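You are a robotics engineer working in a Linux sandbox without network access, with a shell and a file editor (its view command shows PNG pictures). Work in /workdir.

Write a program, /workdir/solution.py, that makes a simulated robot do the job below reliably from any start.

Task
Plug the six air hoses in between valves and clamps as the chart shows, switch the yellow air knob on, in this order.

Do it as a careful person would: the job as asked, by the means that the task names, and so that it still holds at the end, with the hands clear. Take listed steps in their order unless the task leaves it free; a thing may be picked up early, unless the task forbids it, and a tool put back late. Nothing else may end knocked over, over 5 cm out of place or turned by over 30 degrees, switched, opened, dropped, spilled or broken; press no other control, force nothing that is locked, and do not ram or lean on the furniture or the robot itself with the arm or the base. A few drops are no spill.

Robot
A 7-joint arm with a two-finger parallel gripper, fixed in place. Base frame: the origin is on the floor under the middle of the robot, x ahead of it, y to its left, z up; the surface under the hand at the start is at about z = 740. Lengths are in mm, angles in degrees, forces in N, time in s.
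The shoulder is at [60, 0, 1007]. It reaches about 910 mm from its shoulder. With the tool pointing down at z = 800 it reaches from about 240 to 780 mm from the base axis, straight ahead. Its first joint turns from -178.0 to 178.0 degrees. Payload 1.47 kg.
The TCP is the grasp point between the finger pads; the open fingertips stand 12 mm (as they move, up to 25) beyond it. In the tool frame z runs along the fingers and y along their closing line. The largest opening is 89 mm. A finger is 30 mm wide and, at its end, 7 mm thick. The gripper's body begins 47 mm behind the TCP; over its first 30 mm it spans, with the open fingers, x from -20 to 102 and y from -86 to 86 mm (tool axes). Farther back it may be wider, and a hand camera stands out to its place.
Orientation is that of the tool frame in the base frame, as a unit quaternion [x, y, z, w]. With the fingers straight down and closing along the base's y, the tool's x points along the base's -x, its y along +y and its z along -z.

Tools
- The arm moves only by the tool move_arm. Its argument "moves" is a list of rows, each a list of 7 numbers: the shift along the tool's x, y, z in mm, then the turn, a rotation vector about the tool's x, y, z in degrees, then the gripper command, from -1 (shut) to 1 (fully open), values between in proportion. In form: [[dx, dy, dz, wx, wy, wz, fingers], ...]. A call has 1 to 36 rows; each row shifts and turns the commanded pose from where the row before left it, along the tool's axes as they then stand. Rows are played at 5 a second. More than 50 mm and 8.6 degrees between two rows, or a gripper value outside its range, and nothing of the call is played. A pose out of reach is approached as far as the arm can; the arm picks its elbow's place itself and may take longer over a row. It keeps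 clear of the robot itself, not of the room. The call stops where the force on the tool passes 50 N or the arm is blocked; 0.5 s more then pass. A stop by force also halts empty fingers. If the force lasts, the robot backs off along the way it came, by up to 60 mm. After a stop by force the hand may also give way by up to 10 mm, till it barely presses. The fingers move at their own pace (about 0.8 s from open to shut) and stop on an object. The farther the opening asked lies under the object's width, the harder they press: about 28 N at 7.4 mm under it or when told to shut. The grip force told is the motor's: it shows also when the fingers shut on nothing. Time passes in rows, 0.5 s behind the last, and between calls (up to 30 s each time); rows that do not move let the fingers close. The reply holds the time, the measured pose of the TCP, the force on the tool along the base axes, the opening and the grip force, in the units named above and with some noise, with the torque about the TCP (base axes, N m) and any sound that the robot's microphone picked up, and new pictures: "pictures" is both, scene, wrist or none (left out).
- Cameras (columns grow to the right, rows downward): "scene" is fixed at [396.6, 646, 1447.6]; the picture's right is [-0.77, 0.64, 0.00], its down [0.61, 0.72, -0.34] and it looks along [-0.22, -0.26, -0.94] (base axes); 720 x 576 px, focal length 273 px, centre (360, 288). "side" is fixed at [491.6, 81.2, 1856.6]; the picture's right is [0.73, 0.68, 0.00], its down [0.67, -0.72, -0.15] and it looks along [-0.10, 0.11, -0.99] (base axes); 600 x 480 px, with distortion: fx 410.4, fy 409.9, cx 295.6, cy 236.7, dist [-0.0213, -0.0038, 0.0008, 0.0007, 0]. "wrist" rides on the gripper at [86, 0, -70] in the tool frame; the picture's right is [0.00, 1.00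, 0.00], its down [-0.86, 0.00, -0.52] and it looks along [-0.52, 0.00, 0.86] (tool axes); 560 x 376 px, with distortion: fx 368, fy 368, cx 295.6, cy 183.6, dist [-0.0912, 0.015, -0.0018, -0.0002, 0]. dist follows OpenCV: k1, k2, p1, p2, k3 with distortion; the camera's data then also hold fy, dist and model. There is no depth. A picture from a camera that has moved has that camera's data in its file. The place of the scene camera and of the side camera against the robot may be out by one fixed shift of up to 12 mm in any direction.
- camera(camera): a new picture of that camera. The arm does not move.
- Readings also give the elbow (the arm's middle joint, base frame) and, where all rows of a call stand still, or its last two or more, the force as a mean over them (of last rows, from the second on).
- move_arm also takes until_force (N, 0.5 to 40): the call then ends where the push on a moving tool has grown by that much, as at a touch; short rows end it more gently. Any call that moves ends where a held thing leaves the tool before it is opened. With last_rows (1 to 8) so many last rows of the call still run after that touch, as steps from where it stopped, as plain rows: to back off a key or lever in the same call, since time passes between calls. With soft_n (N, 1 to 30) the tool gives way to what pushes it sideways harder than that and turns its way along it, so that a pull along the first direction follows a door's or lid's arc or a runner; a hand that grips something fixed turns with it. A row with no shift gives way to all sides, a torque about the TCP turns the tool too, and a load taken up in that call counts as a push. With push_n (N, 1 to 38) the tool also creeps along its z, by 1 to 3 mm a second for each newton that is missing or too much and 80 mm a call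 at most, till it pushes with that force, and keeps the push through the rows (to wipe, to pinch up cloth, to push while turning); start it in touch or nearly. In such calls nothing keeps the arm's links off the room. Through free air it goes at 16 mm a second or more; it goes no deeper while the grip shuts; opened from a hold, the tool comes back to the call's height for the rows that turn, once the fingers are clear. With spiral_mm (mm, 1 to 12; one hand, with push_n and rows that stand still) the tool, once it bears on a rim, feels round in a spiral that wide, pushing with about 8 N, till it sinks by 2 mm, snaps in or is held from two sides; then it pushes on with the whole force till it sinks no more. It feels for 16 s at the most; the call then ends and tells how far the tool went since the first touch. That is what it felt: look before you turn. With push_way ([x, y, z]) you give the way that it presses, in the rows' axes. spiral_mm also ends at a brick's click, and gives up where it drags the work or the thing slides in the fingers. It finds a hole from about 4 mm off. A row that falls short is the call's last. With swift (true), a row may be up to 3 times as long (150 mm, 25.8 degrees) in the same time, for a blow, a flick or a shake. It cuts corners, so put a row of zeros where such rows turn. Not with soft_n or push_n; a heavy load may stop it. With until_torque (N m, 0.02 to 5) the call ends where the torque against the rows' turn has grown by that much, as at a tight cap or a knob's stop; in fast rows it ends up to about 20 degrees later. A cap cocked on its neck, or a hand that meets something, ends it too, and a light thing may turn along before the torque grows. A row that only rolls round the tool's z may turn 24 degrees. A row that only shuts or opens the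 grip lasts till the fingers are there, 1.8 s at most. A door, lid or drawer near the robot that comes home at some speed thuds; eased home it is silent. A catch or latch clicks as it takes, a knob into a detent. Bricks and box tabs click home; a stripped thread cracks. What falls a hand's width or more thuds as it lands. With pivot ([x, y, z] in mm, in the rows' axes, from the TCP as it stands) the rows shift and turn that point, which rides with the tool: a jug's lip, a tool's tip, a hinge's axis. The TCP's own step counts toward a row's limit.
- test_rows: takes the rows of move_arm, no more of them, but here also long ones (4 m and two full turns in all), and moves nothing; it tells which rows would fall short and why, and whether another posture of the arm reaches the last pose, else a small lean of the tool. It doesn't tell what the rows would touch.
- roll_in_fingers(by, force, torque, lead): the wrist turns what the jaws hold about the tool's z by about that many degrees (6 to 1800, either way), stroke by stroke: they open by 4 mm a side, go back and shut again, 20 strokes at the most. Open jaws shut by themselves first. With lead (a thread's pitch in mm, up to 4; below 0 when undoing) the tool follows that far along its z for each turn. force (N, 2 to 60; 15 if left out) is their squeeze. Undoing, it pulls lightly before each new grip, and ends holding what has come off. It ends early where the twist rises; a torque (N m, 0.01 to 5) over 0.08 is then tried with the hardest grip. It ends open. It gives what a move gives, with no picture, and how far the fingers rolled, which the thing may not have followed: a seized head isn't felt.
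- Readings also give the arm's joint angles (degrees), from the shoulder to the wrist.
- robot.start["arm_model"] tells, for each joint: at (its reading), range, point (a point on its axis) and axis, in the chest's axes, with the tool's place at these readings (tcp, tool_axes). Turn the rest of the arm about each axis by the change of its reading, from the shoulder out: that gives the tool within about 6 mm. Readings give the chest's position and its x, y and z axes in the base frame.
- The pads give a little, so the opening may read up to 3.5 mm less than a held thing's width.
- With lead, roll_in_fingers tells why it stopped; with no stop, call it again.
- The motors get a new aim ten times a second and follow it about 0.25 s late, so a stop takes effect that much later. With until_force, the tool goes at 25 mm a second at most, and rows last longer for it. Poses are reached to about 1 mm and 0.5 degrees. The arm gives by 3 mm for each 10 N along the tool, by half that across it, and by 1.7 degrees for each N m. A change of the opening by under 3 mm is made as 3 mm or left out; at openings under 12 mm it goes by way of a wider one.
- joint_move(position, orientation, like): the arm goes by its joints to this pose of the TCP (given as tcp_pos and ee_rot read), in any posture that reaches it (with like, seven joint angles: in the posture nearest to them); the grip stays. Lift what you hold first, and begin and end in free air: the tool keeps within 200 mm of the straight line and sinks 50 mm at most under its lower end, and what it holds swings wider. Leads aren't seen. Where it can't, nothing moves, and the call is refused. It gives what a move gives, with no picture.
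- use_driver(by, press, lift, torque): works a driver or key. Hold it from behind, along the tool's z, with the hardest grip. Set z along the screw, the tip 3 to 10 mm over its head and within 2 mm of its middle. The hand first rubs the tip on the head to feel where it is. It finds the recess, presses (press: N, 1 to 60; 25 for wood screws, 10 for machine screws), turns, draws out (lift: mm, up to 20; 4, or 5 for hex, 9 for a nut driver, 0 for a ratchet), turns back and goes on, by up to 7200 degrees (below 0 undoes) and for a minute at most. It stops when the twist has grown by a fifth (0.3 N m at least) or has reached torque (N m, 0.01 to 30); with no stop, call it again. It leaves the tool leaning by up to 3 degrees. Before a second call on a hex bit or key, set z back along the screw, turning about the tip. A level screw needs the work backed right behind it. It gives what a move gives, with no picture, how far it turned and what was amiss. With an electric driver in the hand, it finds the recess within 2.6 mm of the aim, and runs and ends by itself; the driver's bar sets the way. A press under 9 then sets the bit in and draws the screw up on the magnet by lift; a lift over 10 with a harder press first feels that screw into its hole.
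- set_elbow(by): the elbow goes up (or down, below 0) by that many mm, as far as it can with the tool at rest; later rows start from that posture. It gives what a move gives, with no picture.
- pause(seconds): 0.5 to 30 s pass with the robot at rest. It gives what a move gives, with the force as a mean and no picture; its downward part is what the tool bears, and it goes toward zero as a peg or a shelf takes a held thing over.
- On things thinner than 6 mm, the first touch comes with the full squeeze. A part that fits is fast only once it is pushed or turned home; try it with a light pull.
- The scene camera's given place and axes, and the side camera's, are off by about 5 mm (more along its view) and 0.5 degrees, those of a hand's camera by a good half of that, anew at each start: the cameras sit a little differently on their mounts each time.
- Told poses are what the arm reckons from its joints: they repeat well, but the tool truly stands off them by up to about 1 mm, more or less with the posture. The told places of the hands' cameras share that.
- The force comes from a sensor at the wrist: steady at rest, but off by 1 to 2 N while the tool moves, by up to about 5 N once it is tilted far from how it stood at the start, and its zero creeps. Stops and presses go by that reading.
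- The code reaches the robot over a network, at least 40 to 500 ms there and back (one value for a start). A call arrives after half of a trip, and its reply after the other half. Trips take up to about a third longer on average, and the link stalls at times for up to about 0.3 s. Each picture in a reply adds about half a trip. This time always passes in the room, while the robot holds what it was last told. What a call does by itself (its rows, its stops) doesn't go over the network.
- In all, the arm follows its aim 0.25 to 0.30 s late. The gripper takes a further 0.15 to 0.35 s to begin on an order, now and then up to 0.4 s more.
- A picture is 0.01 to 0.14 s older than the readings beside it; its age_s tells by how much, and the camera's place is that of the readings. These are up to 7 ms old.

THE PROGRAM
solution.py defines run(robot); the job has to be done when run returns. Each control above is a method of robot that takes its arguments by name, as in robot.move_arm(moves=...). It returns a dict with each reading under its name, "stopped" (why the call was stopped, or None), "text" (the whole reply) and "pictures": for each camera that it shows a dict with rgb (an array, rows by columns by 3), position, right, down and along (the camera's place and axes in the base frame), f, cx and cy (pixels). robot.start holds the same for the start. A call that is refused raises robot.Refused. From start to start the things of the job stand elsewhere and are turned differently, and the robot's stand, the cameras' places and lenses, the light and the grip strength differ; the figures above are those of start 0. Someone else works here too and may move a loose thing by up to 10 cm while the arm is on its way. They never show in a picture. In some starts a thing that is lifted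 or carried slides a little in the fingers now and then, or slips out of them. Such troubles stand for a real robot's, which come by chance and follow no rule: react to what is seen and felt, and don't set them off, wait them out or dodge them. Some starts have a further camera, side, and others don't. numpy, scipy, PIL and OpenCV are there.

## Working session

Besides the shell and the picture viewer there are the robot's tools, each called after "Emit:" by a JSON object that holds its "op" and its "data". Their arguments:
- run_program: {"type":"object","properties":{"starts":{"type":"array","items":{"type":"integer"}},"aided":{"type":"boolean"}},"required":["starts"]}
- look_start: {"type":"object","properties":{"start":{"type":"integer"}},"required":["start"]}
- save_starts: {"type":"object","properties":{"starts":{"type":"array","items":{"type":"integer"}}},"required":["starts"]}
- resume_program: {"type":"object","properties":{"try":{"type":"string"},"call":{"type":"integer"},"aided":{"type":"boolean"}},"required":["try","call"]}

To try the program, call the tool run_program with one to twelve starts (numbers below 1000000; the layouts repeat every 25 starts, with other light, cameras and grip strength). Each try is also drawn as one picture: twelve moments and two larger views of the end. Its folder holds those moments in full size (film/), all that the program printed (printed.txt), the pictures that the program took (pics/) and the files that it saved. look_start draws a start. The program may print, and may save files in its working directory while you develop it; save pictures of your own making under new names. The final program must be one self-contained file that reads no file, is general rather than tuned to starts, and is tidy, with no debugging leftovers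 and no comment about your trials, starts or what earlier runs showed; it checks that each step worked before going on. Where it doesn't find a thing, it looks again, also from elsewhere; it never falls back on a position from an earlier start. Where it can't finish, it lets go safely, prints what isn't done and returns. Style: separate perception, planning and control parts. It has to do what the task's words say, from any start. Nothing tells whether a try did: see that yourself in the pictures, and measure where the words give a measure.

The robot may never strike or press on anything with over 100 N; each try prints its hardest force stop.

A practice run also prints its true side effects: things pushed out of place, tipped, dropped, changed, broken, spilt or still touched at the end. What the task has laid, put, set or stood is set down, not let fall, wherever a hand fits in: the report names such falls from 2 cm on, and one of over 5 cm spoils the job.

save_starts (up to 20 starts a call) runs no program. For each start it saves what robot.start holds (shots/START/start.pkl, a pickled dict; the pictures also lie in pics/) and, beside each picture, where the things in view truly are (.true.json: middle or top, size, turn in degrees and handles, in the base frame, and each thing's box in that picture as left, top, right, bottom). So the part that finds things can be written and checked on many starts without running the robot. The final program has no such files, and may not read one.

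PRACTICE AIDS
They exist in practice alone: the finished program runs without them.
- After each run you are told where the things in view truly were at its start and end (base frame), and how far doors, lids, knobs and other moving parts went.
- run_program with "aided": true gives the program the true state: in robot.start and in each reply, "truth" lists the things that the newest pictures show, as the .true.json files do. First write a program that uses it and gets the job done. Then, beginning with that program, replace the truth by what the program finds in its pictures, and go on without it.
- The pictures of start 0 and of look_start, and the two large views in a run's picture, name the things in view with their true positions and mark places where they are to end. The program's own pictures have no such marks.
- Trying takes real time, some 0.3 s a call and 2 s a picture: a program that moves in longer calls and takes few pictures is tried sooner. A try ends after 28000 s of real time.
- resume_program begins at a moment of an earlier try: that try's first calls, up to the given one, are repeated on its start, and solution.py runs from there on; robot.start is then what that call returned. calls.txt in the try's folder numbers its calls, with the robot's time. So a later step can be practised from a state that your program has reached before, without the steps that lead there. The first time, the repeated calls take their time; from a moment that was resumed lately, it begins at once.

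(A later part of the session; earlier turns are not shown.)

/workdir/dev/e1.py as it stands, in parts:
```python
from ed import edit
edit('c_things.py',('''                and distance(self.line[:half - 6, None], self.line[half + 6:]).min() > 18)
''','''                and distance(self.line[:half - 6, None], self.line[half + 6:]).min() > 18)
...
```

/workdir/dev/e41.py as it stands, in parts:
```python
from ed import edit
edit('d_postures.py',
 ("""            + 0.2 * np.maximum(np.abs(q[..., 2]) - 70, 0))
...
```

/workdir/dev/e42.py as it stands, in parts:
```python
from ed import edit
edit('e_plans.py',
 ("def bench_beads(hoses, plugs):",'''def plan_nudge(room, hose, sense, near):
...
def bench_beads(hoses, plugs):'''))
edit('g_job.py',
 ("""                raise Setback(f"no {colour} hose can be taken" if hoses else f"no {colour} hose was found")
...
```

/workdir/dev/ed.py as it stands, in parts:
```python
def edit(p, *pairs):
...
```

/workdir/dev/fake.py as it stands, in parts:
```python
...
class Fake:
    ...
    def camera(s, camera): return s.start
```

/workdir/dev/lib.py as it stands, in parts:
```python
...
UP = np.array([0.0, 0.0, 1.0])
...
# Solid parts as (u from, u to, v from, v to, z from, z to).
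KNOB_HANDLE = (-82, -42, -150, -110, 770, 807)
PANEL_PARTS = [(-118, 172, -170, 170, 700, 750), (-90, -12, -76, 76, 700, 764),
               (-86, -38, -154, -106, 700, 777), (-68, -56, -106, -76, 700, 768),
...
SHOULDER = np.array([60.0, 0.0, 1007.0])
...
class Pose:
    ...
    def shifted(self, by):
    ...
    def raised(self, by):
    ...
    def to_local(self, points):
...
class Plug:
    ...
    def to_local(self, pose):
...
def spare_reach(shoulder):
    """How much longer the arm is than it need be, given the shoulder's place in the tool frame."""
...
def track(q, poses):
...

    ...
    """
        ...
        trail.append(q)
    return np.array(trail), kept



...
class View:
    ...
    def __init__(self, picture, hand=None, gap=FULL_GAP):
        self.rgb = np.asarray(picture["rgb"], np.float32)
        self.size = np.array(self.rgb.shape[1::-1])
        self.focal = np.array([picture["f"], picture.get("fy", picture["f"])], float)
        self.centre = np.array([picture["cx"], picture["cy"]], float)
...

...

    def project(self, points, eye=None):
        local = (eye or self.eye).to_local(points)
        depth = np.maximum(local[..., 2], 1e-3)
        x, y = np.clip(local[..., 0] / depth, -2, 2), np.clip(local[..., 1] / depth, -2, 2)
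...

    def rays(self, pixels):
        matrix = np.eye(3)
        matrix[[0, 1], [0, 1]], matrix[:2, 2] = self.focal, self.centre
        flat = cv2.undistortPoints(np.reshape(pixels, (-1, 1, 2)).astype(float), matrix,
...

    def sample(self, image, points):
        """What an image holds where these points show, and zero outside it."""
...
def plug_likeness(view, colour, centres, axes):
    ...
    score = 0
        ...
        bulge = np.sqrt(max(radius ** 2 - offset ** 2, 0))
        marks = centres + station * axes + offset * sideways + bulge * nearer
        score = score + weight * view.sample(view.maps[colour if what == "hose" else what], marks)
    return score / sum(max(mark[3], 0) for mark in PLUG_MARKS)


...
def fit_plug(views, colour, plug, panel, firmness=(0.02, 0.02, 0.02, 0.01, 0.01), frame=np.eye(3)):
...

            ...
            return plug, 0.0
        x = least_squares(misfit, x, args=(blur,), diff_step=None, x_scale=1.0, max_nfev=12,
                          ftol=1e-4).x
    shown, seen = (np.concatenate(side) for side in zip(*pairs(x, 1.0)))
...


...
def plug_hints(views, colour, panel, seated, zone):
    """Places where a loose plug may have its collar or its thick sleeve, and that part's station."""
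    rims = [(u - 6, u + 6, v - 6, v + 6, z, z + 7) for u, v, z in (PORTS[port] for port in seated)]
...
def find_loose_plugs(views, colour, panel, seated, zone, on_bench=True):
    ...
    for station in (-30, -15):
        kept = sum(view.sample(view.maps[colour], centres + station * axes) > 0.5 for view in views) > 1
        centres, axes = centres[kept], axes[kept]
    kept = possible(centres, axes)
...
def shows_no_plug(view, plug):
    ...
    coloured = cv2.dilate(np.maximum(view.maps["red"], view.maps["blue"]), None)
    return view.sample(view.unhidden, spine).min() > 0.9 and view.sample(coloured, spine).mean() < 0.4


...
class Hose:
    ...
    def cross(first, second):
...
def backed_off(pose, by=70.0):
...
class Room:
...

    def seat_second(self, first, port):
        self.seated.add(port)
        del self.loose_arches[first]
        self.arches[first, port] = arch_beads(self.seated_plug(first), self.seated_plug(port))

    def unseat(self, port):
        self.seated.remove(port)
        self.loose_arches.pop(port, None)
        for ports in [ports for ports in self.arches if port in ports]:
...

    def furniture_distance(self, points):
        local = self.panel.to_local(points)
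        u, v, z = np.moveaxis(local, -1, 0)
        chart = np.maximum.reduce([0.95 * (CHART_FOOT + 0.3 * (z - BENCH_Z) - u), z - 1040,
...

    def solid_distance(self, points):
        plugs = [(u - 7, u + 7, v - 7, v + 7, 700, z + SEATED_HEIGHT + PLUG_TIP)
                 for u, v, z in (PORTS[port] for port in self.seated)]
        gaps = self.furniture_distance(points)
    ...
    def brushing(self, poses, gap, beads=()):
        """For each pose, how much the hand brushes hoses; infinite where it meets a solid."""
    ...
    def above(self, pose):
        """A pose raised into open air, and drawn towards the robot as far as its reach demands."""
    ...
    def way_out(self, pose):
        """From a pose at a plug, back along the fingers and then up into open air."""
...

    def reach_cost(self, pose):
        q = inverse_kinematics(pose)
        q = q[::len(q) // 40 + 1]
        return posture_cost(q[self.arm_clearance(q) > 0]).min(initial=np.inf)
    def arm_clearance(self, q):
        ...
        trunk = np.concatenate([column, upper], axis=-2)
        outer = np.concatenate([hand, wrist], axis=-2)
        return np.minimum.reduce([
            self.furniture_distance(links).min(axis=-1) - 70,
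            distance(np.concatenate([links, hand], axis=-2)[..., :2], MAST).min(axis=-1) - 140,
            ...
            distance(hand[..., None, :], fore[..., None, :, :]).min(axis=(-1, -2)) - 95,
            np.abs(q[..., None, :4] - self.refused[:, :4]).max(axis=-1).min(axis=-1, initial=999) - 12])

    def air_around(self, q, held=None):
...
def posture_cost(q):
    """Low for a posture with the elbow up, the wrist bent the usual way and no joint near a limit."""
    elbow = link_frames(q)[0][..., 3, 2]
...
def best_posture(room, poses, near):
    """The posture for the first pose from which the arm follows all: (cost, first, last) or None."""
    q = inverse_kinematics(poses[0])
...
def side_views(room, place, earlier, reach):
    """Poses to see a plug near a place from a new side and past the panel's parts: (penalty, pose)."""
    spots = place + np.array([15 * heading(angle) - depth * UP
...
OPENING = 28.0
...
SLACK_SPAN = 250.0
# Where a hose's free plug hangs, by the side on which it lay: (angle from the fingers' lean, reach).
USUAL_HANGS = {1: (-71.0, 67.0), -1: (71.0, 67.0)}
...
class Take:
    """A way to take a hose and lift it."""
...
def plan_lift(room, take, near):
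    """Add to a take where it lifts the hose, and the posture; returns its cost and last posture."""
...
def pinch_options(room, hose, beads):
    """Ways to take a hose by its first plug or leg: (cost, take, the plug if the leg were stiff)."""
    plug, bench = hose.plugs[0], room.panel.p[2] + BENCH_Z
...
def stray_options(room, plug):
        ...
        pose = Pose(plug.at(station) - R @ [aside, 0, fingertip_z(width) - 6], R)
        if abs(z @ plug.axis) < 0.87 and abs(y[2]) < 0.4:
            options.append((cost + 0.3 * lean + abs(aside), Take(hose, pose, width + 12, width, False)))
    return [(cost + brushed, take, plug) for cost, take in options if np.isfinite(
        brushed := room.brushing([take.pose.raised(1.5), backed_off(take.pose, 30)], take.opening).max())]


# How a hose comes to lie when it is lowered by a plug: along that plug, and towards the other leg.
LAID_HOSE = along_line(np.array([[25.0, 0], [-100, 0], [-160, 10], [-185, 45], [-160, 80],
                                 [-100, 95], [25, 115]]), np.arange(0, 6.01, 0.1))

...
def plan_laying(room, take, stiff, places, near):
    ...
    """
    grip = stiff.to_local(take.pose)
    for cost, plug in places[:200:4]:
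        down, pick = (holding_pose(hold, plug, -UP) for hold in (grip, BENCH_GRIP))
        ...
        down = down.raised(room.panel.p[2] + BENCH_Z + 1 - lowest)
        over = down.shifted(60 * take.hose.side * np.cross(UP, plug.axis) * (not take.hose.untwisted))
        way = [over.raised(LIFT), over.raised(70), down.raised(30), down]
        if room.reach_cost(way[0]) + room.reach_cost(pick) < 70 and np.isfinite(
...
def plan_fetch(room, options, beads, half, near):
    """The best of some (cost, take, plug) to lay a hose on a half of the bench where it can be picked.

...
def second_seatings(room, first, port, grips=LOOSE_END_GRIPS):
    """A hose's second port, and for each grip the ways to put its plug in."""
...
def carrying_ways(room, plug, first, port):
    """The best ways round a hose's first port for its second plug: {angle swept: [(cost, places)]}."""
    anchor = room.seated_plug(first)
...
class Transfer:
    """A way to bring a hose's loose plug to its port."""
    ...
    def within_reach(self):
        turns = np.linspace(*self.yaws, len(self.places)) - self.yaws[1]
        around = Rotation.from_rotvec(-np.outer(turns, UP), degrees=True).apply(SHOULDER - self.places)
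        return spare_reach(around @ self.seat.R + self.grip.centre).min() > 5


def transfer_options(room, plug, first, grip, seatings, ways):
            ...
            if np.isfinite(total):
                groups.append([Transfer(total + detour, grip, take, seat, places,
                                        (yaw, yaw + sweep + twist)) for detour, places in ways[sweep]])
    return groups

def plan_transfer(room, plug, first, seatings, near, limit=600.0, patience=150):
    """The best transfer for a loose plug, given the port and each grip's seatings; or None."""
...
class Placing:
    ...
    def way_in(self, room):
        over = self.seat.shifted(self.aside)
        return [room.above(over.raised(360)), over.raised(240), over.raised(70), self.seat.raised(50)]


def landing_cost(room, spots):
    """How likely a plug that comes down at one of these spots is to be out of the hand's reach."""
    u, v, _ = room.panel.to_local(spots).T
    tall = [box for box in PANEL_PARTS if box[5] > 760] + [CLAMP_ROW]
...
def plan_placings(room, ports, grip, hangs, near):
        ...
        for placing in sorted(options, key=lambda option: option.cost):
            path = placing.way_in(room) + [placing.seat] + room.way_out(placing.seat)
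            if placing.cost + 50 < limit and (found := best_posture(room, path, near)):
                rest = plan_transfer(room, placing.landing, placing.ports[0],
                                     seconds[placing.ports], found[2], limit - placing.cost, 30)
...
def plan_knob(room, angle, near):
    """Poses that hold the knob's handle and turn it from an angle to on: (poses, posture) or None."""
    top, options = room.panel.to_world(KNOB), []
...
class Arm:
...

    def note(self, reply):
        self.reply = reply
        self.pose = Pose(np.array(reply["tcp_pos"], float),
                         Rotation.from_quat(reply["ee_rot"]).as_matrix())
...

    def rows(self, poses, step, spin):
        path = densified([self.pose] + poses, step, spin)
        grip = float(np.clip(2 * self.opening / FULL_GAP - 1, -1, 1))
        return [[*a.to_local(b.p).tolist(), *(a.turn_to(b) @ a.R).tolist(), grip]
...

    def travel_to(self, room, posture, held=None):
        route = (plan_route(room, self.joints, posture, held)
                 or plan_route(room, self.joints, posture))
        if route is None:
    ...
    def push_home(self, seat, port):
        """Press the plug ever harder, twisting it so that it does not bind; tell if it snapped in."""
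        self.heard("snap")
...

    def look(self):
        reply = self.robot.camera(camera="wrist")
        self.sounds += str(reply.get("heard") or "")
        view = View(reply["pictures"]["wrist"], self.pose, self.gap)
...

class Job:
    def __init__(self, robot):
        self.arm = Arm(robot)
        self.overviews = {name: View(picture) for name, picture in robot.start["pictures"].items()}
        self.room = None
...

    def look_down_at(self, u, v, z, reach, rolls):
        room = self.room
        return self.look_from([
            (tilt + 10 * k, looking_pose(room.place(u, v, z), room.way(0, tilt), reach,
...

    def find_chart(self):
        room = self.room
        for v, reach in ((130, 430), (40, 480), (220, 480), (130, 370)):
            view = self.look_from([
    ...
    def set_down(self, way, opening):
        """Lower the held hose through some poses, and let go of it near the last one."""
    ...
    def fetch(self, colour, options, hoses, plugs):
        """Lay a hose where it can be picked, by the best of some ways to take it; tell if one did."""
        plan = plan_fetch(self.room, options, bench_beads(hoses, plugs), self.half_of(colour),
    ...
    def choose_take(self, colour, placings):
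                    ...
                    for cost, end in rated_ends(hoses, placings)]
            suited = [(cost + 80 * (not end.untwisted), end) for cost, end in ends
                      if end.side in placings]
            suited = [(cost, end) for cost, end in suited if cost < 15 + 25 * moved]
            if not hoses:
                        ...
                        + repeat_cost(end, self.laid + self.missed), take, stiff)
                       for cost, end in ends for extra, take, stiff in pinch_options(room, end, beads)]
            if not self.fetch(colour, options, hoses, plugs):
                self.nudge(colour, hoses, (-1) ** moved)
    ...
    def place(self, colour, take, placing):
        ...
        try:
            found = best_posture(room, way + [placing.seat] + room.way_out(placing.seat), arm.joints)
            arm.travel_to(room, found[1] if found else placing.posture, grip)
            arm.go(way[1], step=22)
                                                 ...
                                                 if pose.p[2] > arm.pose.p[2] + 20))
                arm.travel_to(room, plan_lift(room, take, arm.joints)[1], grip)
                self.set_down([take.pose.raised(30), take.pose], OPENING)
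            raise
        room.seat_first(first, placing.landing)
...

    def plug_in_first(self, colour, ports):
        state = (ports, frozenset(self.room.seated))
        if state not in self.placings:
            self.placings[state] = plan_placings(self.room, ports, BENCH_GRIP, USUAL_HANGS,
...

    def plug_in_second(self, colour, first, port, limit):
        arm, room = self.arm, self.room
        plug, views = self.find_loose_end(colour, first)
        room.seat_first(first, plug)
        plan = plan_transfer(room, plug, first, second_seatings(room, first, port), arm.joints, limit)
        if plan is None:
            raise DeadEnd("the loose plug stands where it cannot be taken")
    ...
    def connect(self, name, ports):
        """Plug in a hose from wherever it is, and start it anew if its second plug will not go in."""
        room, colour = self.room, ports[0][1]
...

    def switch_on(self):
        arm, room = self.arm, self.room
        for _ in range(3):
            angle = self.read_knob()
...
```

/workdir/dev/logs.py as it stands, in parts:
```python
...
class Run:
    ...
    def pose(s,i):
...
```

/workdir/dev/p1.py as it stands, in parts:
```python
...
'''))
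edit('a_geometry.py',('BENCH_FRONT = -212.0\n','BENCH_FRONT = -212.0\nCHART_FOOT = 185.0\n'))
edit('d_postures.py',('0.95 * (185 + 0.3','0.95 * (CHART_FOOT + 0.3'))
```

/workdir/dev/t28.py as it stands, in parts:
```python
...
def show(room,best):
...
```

```bash
cd /workdir/dev; cp -r ../src ../src_034; grep -n "\.size\b" *.py | grep -v lib.py | head -3; cat > e43.py <<'EOF'
from ed import edit
edit('a_geometry.py', ("KNOB_HANDLE = (-82, -42, -150, -110, 770, 807)\n",""),
 ("""    return np.array(trail), kept

""","""    return np.array(trail), kept
"""))
edit('b_views.py', ("        self.size = np.array(self.rgb.shape[1::-1])\n",""),
 ("""    def project(self, points, eye=None):
""","""    def project(self, points, eye=None):
        \"\"\"The pixels at which points show.\"\"\"
"""),
 ("""    def rays(self, pixels):
""","""    def rays(self, pixels):
        \"\"\"The directions in which pixels look.\"\"\"
"""))
edit('c_things.py',
 ("Places where a loose plug may have its collar or its thick sleeve, and that part's station.","Places where a loose plug may have its collar or its sleeve, and that part's station."),
 ("""        kept = sum(view.sample(view.maps[colour], centres + station * axes) > 0.5 for view in views) > 1
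""","""        marks = centres + station * axes
        kept = sum(view.sample(view.maps[colour], marks) > 0.5 for view in views) > 1
"""),
 ("""    return view.sample(view.unhidden, spine).min() > 0.9 and view.sample(coloured, spine).mean() < 0.4
""","""    in_sight = view.sample(view.unhidden, spine).min() > 0.9
    return in_sight and view.sample(coloured, spine).mean() < 0.4
"""),
 ("x = least_squares(misfit, x, args=(blur,), diff_step=None, x_scale=1.0, max_nfev=12,\n                          ftol=1e-4).x","x = least_squares(misfit, x, args=(blur,), x_scale=1.0, max_nfev=12, ftol=1e-4).x"))
edit('d_postures.py',
 ("""        outer = np.concatenate([hand, wrist], axis=-2)
""","""        outer = np.concatenate([hand, wrist], axis=-2)
        from_refused = np.abs(q[..., None, :4] - self.refused[:, :4]).max(axis=-1)
"""),
 ("""            np.abs(q[..., None, :4] - self.refused[:, :4]).max(axis=-1).min(axis=-1, initial=999) - 12])
""","""            from_refused.min(axis=-1, initial=999) - 12])
"""),
 ("Low for a posture with the elbow up, the wrist bent the usual way and no joint near a limit.","Low where the elbow is up, the wrist is bent the usual way and no joint is near a limit."),
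 ("The posture for the first pose from which the arm follows all: (cost, first, last) or None.","How the arm best follows some poses: (cost, first posture, last posture) or None."),
 ("Poses to see a plug near a place from a new side and past the panel's parts: (penalty, pose).","Poses to see a place from a new side and past the panel's parts: (penalty, pose)."),
 ("""    def unseat(self, port):
""","""    def unseat(self, port):
        \"\"\"Note that a port is empty again.\"\"\"
"""),
 ("""    def seat_second(self, first, port):
""","""    def seat_second(self, first, port):
        \"\"\"Note that a hose's other plug is in, too.\"\"\"
"""),
 ("""    def furniture_distance(self, points):
""","""    def furniture_distance(self, points):
        \"\"\"The distance from the bench, the walls and the chart.\"\"\"
"""),
 ("""    def solid_distance(self, points):
""","""    def solid_distance(self, points):
        \"\"\"The distance from the furniture, the panel's parts and the plugs that are in.\"\"\"
"""),
 ("""    def reach_cost(self, pose):
""","""    def reach_cost(self, pose):
        \"\"\"How awkward the best posture for a pose is.\"\"\"
"""))
edit('e_plans.py',
 ("# Where a hose's free plug hangs, by the side on which it lay: (angle from the fingers' lean, reach).","# Where a free plug hangs, by the side on which it lay: (angle from the fingers' lean, reach)."),
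 ("Ways to take a hose by its first plug or leg: (cost, take, the plug if the leg were stiff).","Ways to take a hose by its first plug or leg: (cost, take, plug if the leg were stiff)."),
 (("        if abs(z @ plug.axis) < 0.87","# How a hose comes to lie"),
  """        if abs(z @ plug.axis) < 0.87 and abs(y[2]) < 0.4:
            take = Take(hose, pose, width + 12, width, from_bench=False)
            brushed = room.brushing([pose.raised(1.5), backed_off(pose, 30)], take.opening).max()
            if np.isfinite(brushed):
                options.append((cost + 0.3 * lean + abs(aside) + brushed, take, plug))
    return options


"""),
 ("""        over = down.shifted(60 * take.hose.side * np.cross(UP, plug.axis) * (not take.hose.untwisted))
""","""        over = down.shifted(drawn * np.cross(UP, plug.axis))
"""),
 ("""    grip = stiff.to_local(take.pose)
    for cost, plug in places""","""    grip, drawn = stiff.to_local(take.pose), 0 if take.hose.untwisted else 60 * take.hose.side
    for cost, plug in places"""),
 ("The best of some (cost, take, plug) to lay a hose on a half of the bench where it can be picked.","The best of some (cost, take, plug) to lay a hose ready on one half of the bench."),
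 ("The best ways round a hose's first port for its second plug: {angle swept: [(cost, places)]}.","Ways round a hose's first port for its second plug: {angle swept: [(cost, places)]}."),
 ("""        around = Rotation.from_rotvec(-np.outer(turns, UP), degrees=True).apply(SHOULDER - self.places)
        return spare_reach(around @ self.seat.R + self.grip.centre).min() > 5
""","""        back = Rotation.from_rotvec(-np.outer(turns, UP), degrees=True)
        shoulder = back.apply(SHOULDER - self.places) @ self.seat.R + self.grip.centre
        return spare_reach(shoulder).min() > 5
"""),
 ("""                groups.append([Transfer(total + detour, grip, take, seat, places,
                                        (yaw, yaw + sweep + twist)) for detour, places in ways[sweep]])
""","""                yaws = (yaw, yaw + sweep + twist)
                groups.append([Transfer(total + detour, grip, take, seat, places, yaws)
                               for detour, places in ways[sweep]])
"""),
 ("""        return [room.above(over.raised(360)), over.raised(240), over.raised(70), self.seat.raised(50)]
""","""        return [room.above(over.raised(360)), over.raised(240), over.raised(70),
                self.seat.raised(50)]

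    def path(self, room):
        return self.way_in(room) + [self.seat] + room.way_out(self.seat)
"""),
 ("""            path = placing.way_in(room) + [placing.seat] + room.way_out(placing.seat)
            if placing.cost + 50 < limit and (found := best_posture(room, path, near)):
""","""            if placing.cost + 50 < limit and (found := best_posture(room, placing.path(room), near)):
""".replace("if placing.cost + 50 < limit and (found := best_posture(room, placing.path(room), near)):","found = placing.cost + 50 < limit and best_posture(room, placing.path(room), near)\n            if found:")),
 ("Poses that hold the knob's handle and turn it from an angle to on: (poses, posture) or None.","Poses that hold the knob and turn it from an angle to on: (poses, posture) or None."))
edit('f_control.py',
 ("Press the plug ever harder, twisting it so that it does not bind; tell if it snapped in.","Press the plug ever harder, twisting it lest it bind; tell whether it snapped in."),
 ("""    def note(self, reply):
""","""    def note(self, reply):
        \"\"\"Take the readings from a reply.\"\"\"
"""),
 ("""    def rows(self, poses, step, spin):
""","""    def rows(self, poses, step, spin):
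        \"\"\"The rows for move_arm that lead through poses.\"\"\"
"""),
 ("""    def travel_to(self, room, posture, held=None):
""","""    def travel_to(self, room, posture, held=None):
        \"\"\"Go to a posture through open air, minding the hose of a held plug where that can be.\"\"\"
"""),
 ("""    def look(self):
""","""    def look(self):
        \"\"\"A new picture from the wrist camera.\"\"\"
"""))
edit('g_job.py',
 ("""class Job:
""","""class Job:
    \"\"\"The steps of the job, and what is known of how far it has come.\"\"\"

"""),
 ("Lay a hose where it can be picked, by the best of some ways to take it; tell if one did.","Lay a hose where it can be picked, by one of some ways to take it; tell if one did."),
 ("""                       for cost, end in ends for extra, take, stiff in pinch_options(room, end, beads)]
""","""                       for cost, end in ends
                       for extra, take, stiff in pinch_options(room, end, beads)]
"""),
 ("""            found = best_posture(room, way + [placing.seat] + room.way_out(placing.seat), arm.joints)
""","""            found = best_posture(room, placing.path(room), arm.joints)
"""),
 ("""                arm.travel_to(room, plan_lift(room, take, arm.joints)[1], grip)
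                self.set_down([take.pose.raised(30), take.pose], OPENING)
""","""                if back := best_posture(room, [take.top, take.pose], arm.joints):
                    arm.travel_to(room, back[1], grip)
                    self.set_down([take.pose.raised(30), take.pose], OPENING)
"""),
 ("""        plan = plan_transfer(room, plug, first, second_seatings(room, first, port), arm.joints, limit)
""","""        seatings = second_seatings(room, first, port)
        plan = plan_transfer(room, plug, first, seatings, arm.joints, limit)
"""),
 ("Plug in a hose from wherever it is, and start it anew if its second plug will not go in.","Take a hose's next step, and start it anew if its second plug will not go in."),
 ("""    def look_down_at(self, u, v, z, reach, rolls):
""","""    def look_down_at(self, u, v, z, reach, rolls):
        \"\"\"A picture from above of a place in the panel's frame, turned by one of the rolls.\"\"\"
"""),
 ("""    def find_chart(self):
""","""    def find_chart(self):
        \"\"\"Read from the chart behind the panel which clamp each valve feeds.\"\"\"
"""),
 ("""    def plug_in_first(self, colour, ports):
""","""    def plug_in_first(self, colour, ports):
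        \"\"\"Take a hose from the bench and plug it into one of its two ports.\"\"\"
"""),
 ("""    def plug_in_second(self, colour, first, port, limit):
""","""    def plug_in_second(self, colour, first, port, limit):
        \"\"\"Take the free plug of a begun hose and put it in; if that fails, carry it back.\"\"\"
"""),
 ("""    def switch_on(self):
""","""    def switch_on(self):
        \"\"\"Turn the air knob till its mark is seen to point to on.\"\"\"
"""))
EOF
python3 e43.py; ./mk.sh tap.py; awk 'length>100{print FILENAME":"FNR": "$0}' ../src/*.py; python3 unused.py; grep -n "def plan_lift" -A18 ../src/e_plans.py | tail -8; grep -c "" lib.py; python3 t6.py 6
```

```text
once: ['run']
no doc: ['run', '__init__', '__init__', '__init__', '__init__', 'read_knob', 'do']
90-        if found:
91-            take.posture = found[1]
92-            return found[0] + 0.1 * inward, found[2]
93-    return None
94-
95-
96-def repeat_cost(hose, places):
97-    """What speaks against a hose that has a plug at some places, above all its first plug."""
2437
== start 6 robot at [-481.   57. 1007.]
1 B b  3s |  1 1 cost  90 psi  165 land [-37. 121.]  | -1 1 cost 114 psi   45 land [-64. 114.] 
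2 A b  9s |  1 A cost 108 psi -135 land [-33. 144.]  | -1 A cost 162 psi  -15 land [ 74. 173.] 
1 B r  3s |  1 1 cost 176 psi  -90 land [-139.   24.]  | -1 1 cost 126 psi   45 land [-102.  114.] 
2 A r  3s | -1 2 cost 160 psi   90 land [-139.   24.] 
3 C b  4s |  1 C cost 113 psi  -15 land [  38. -185.]  | -1 3 cost 270 psi  150 land [-87. -96.] 
3 C r  4s |  1 3 cost 437 psi  -30 land [ -89. -113.]  | -1 3 cost 221 psi   90 land [-139.  -24.] 
```

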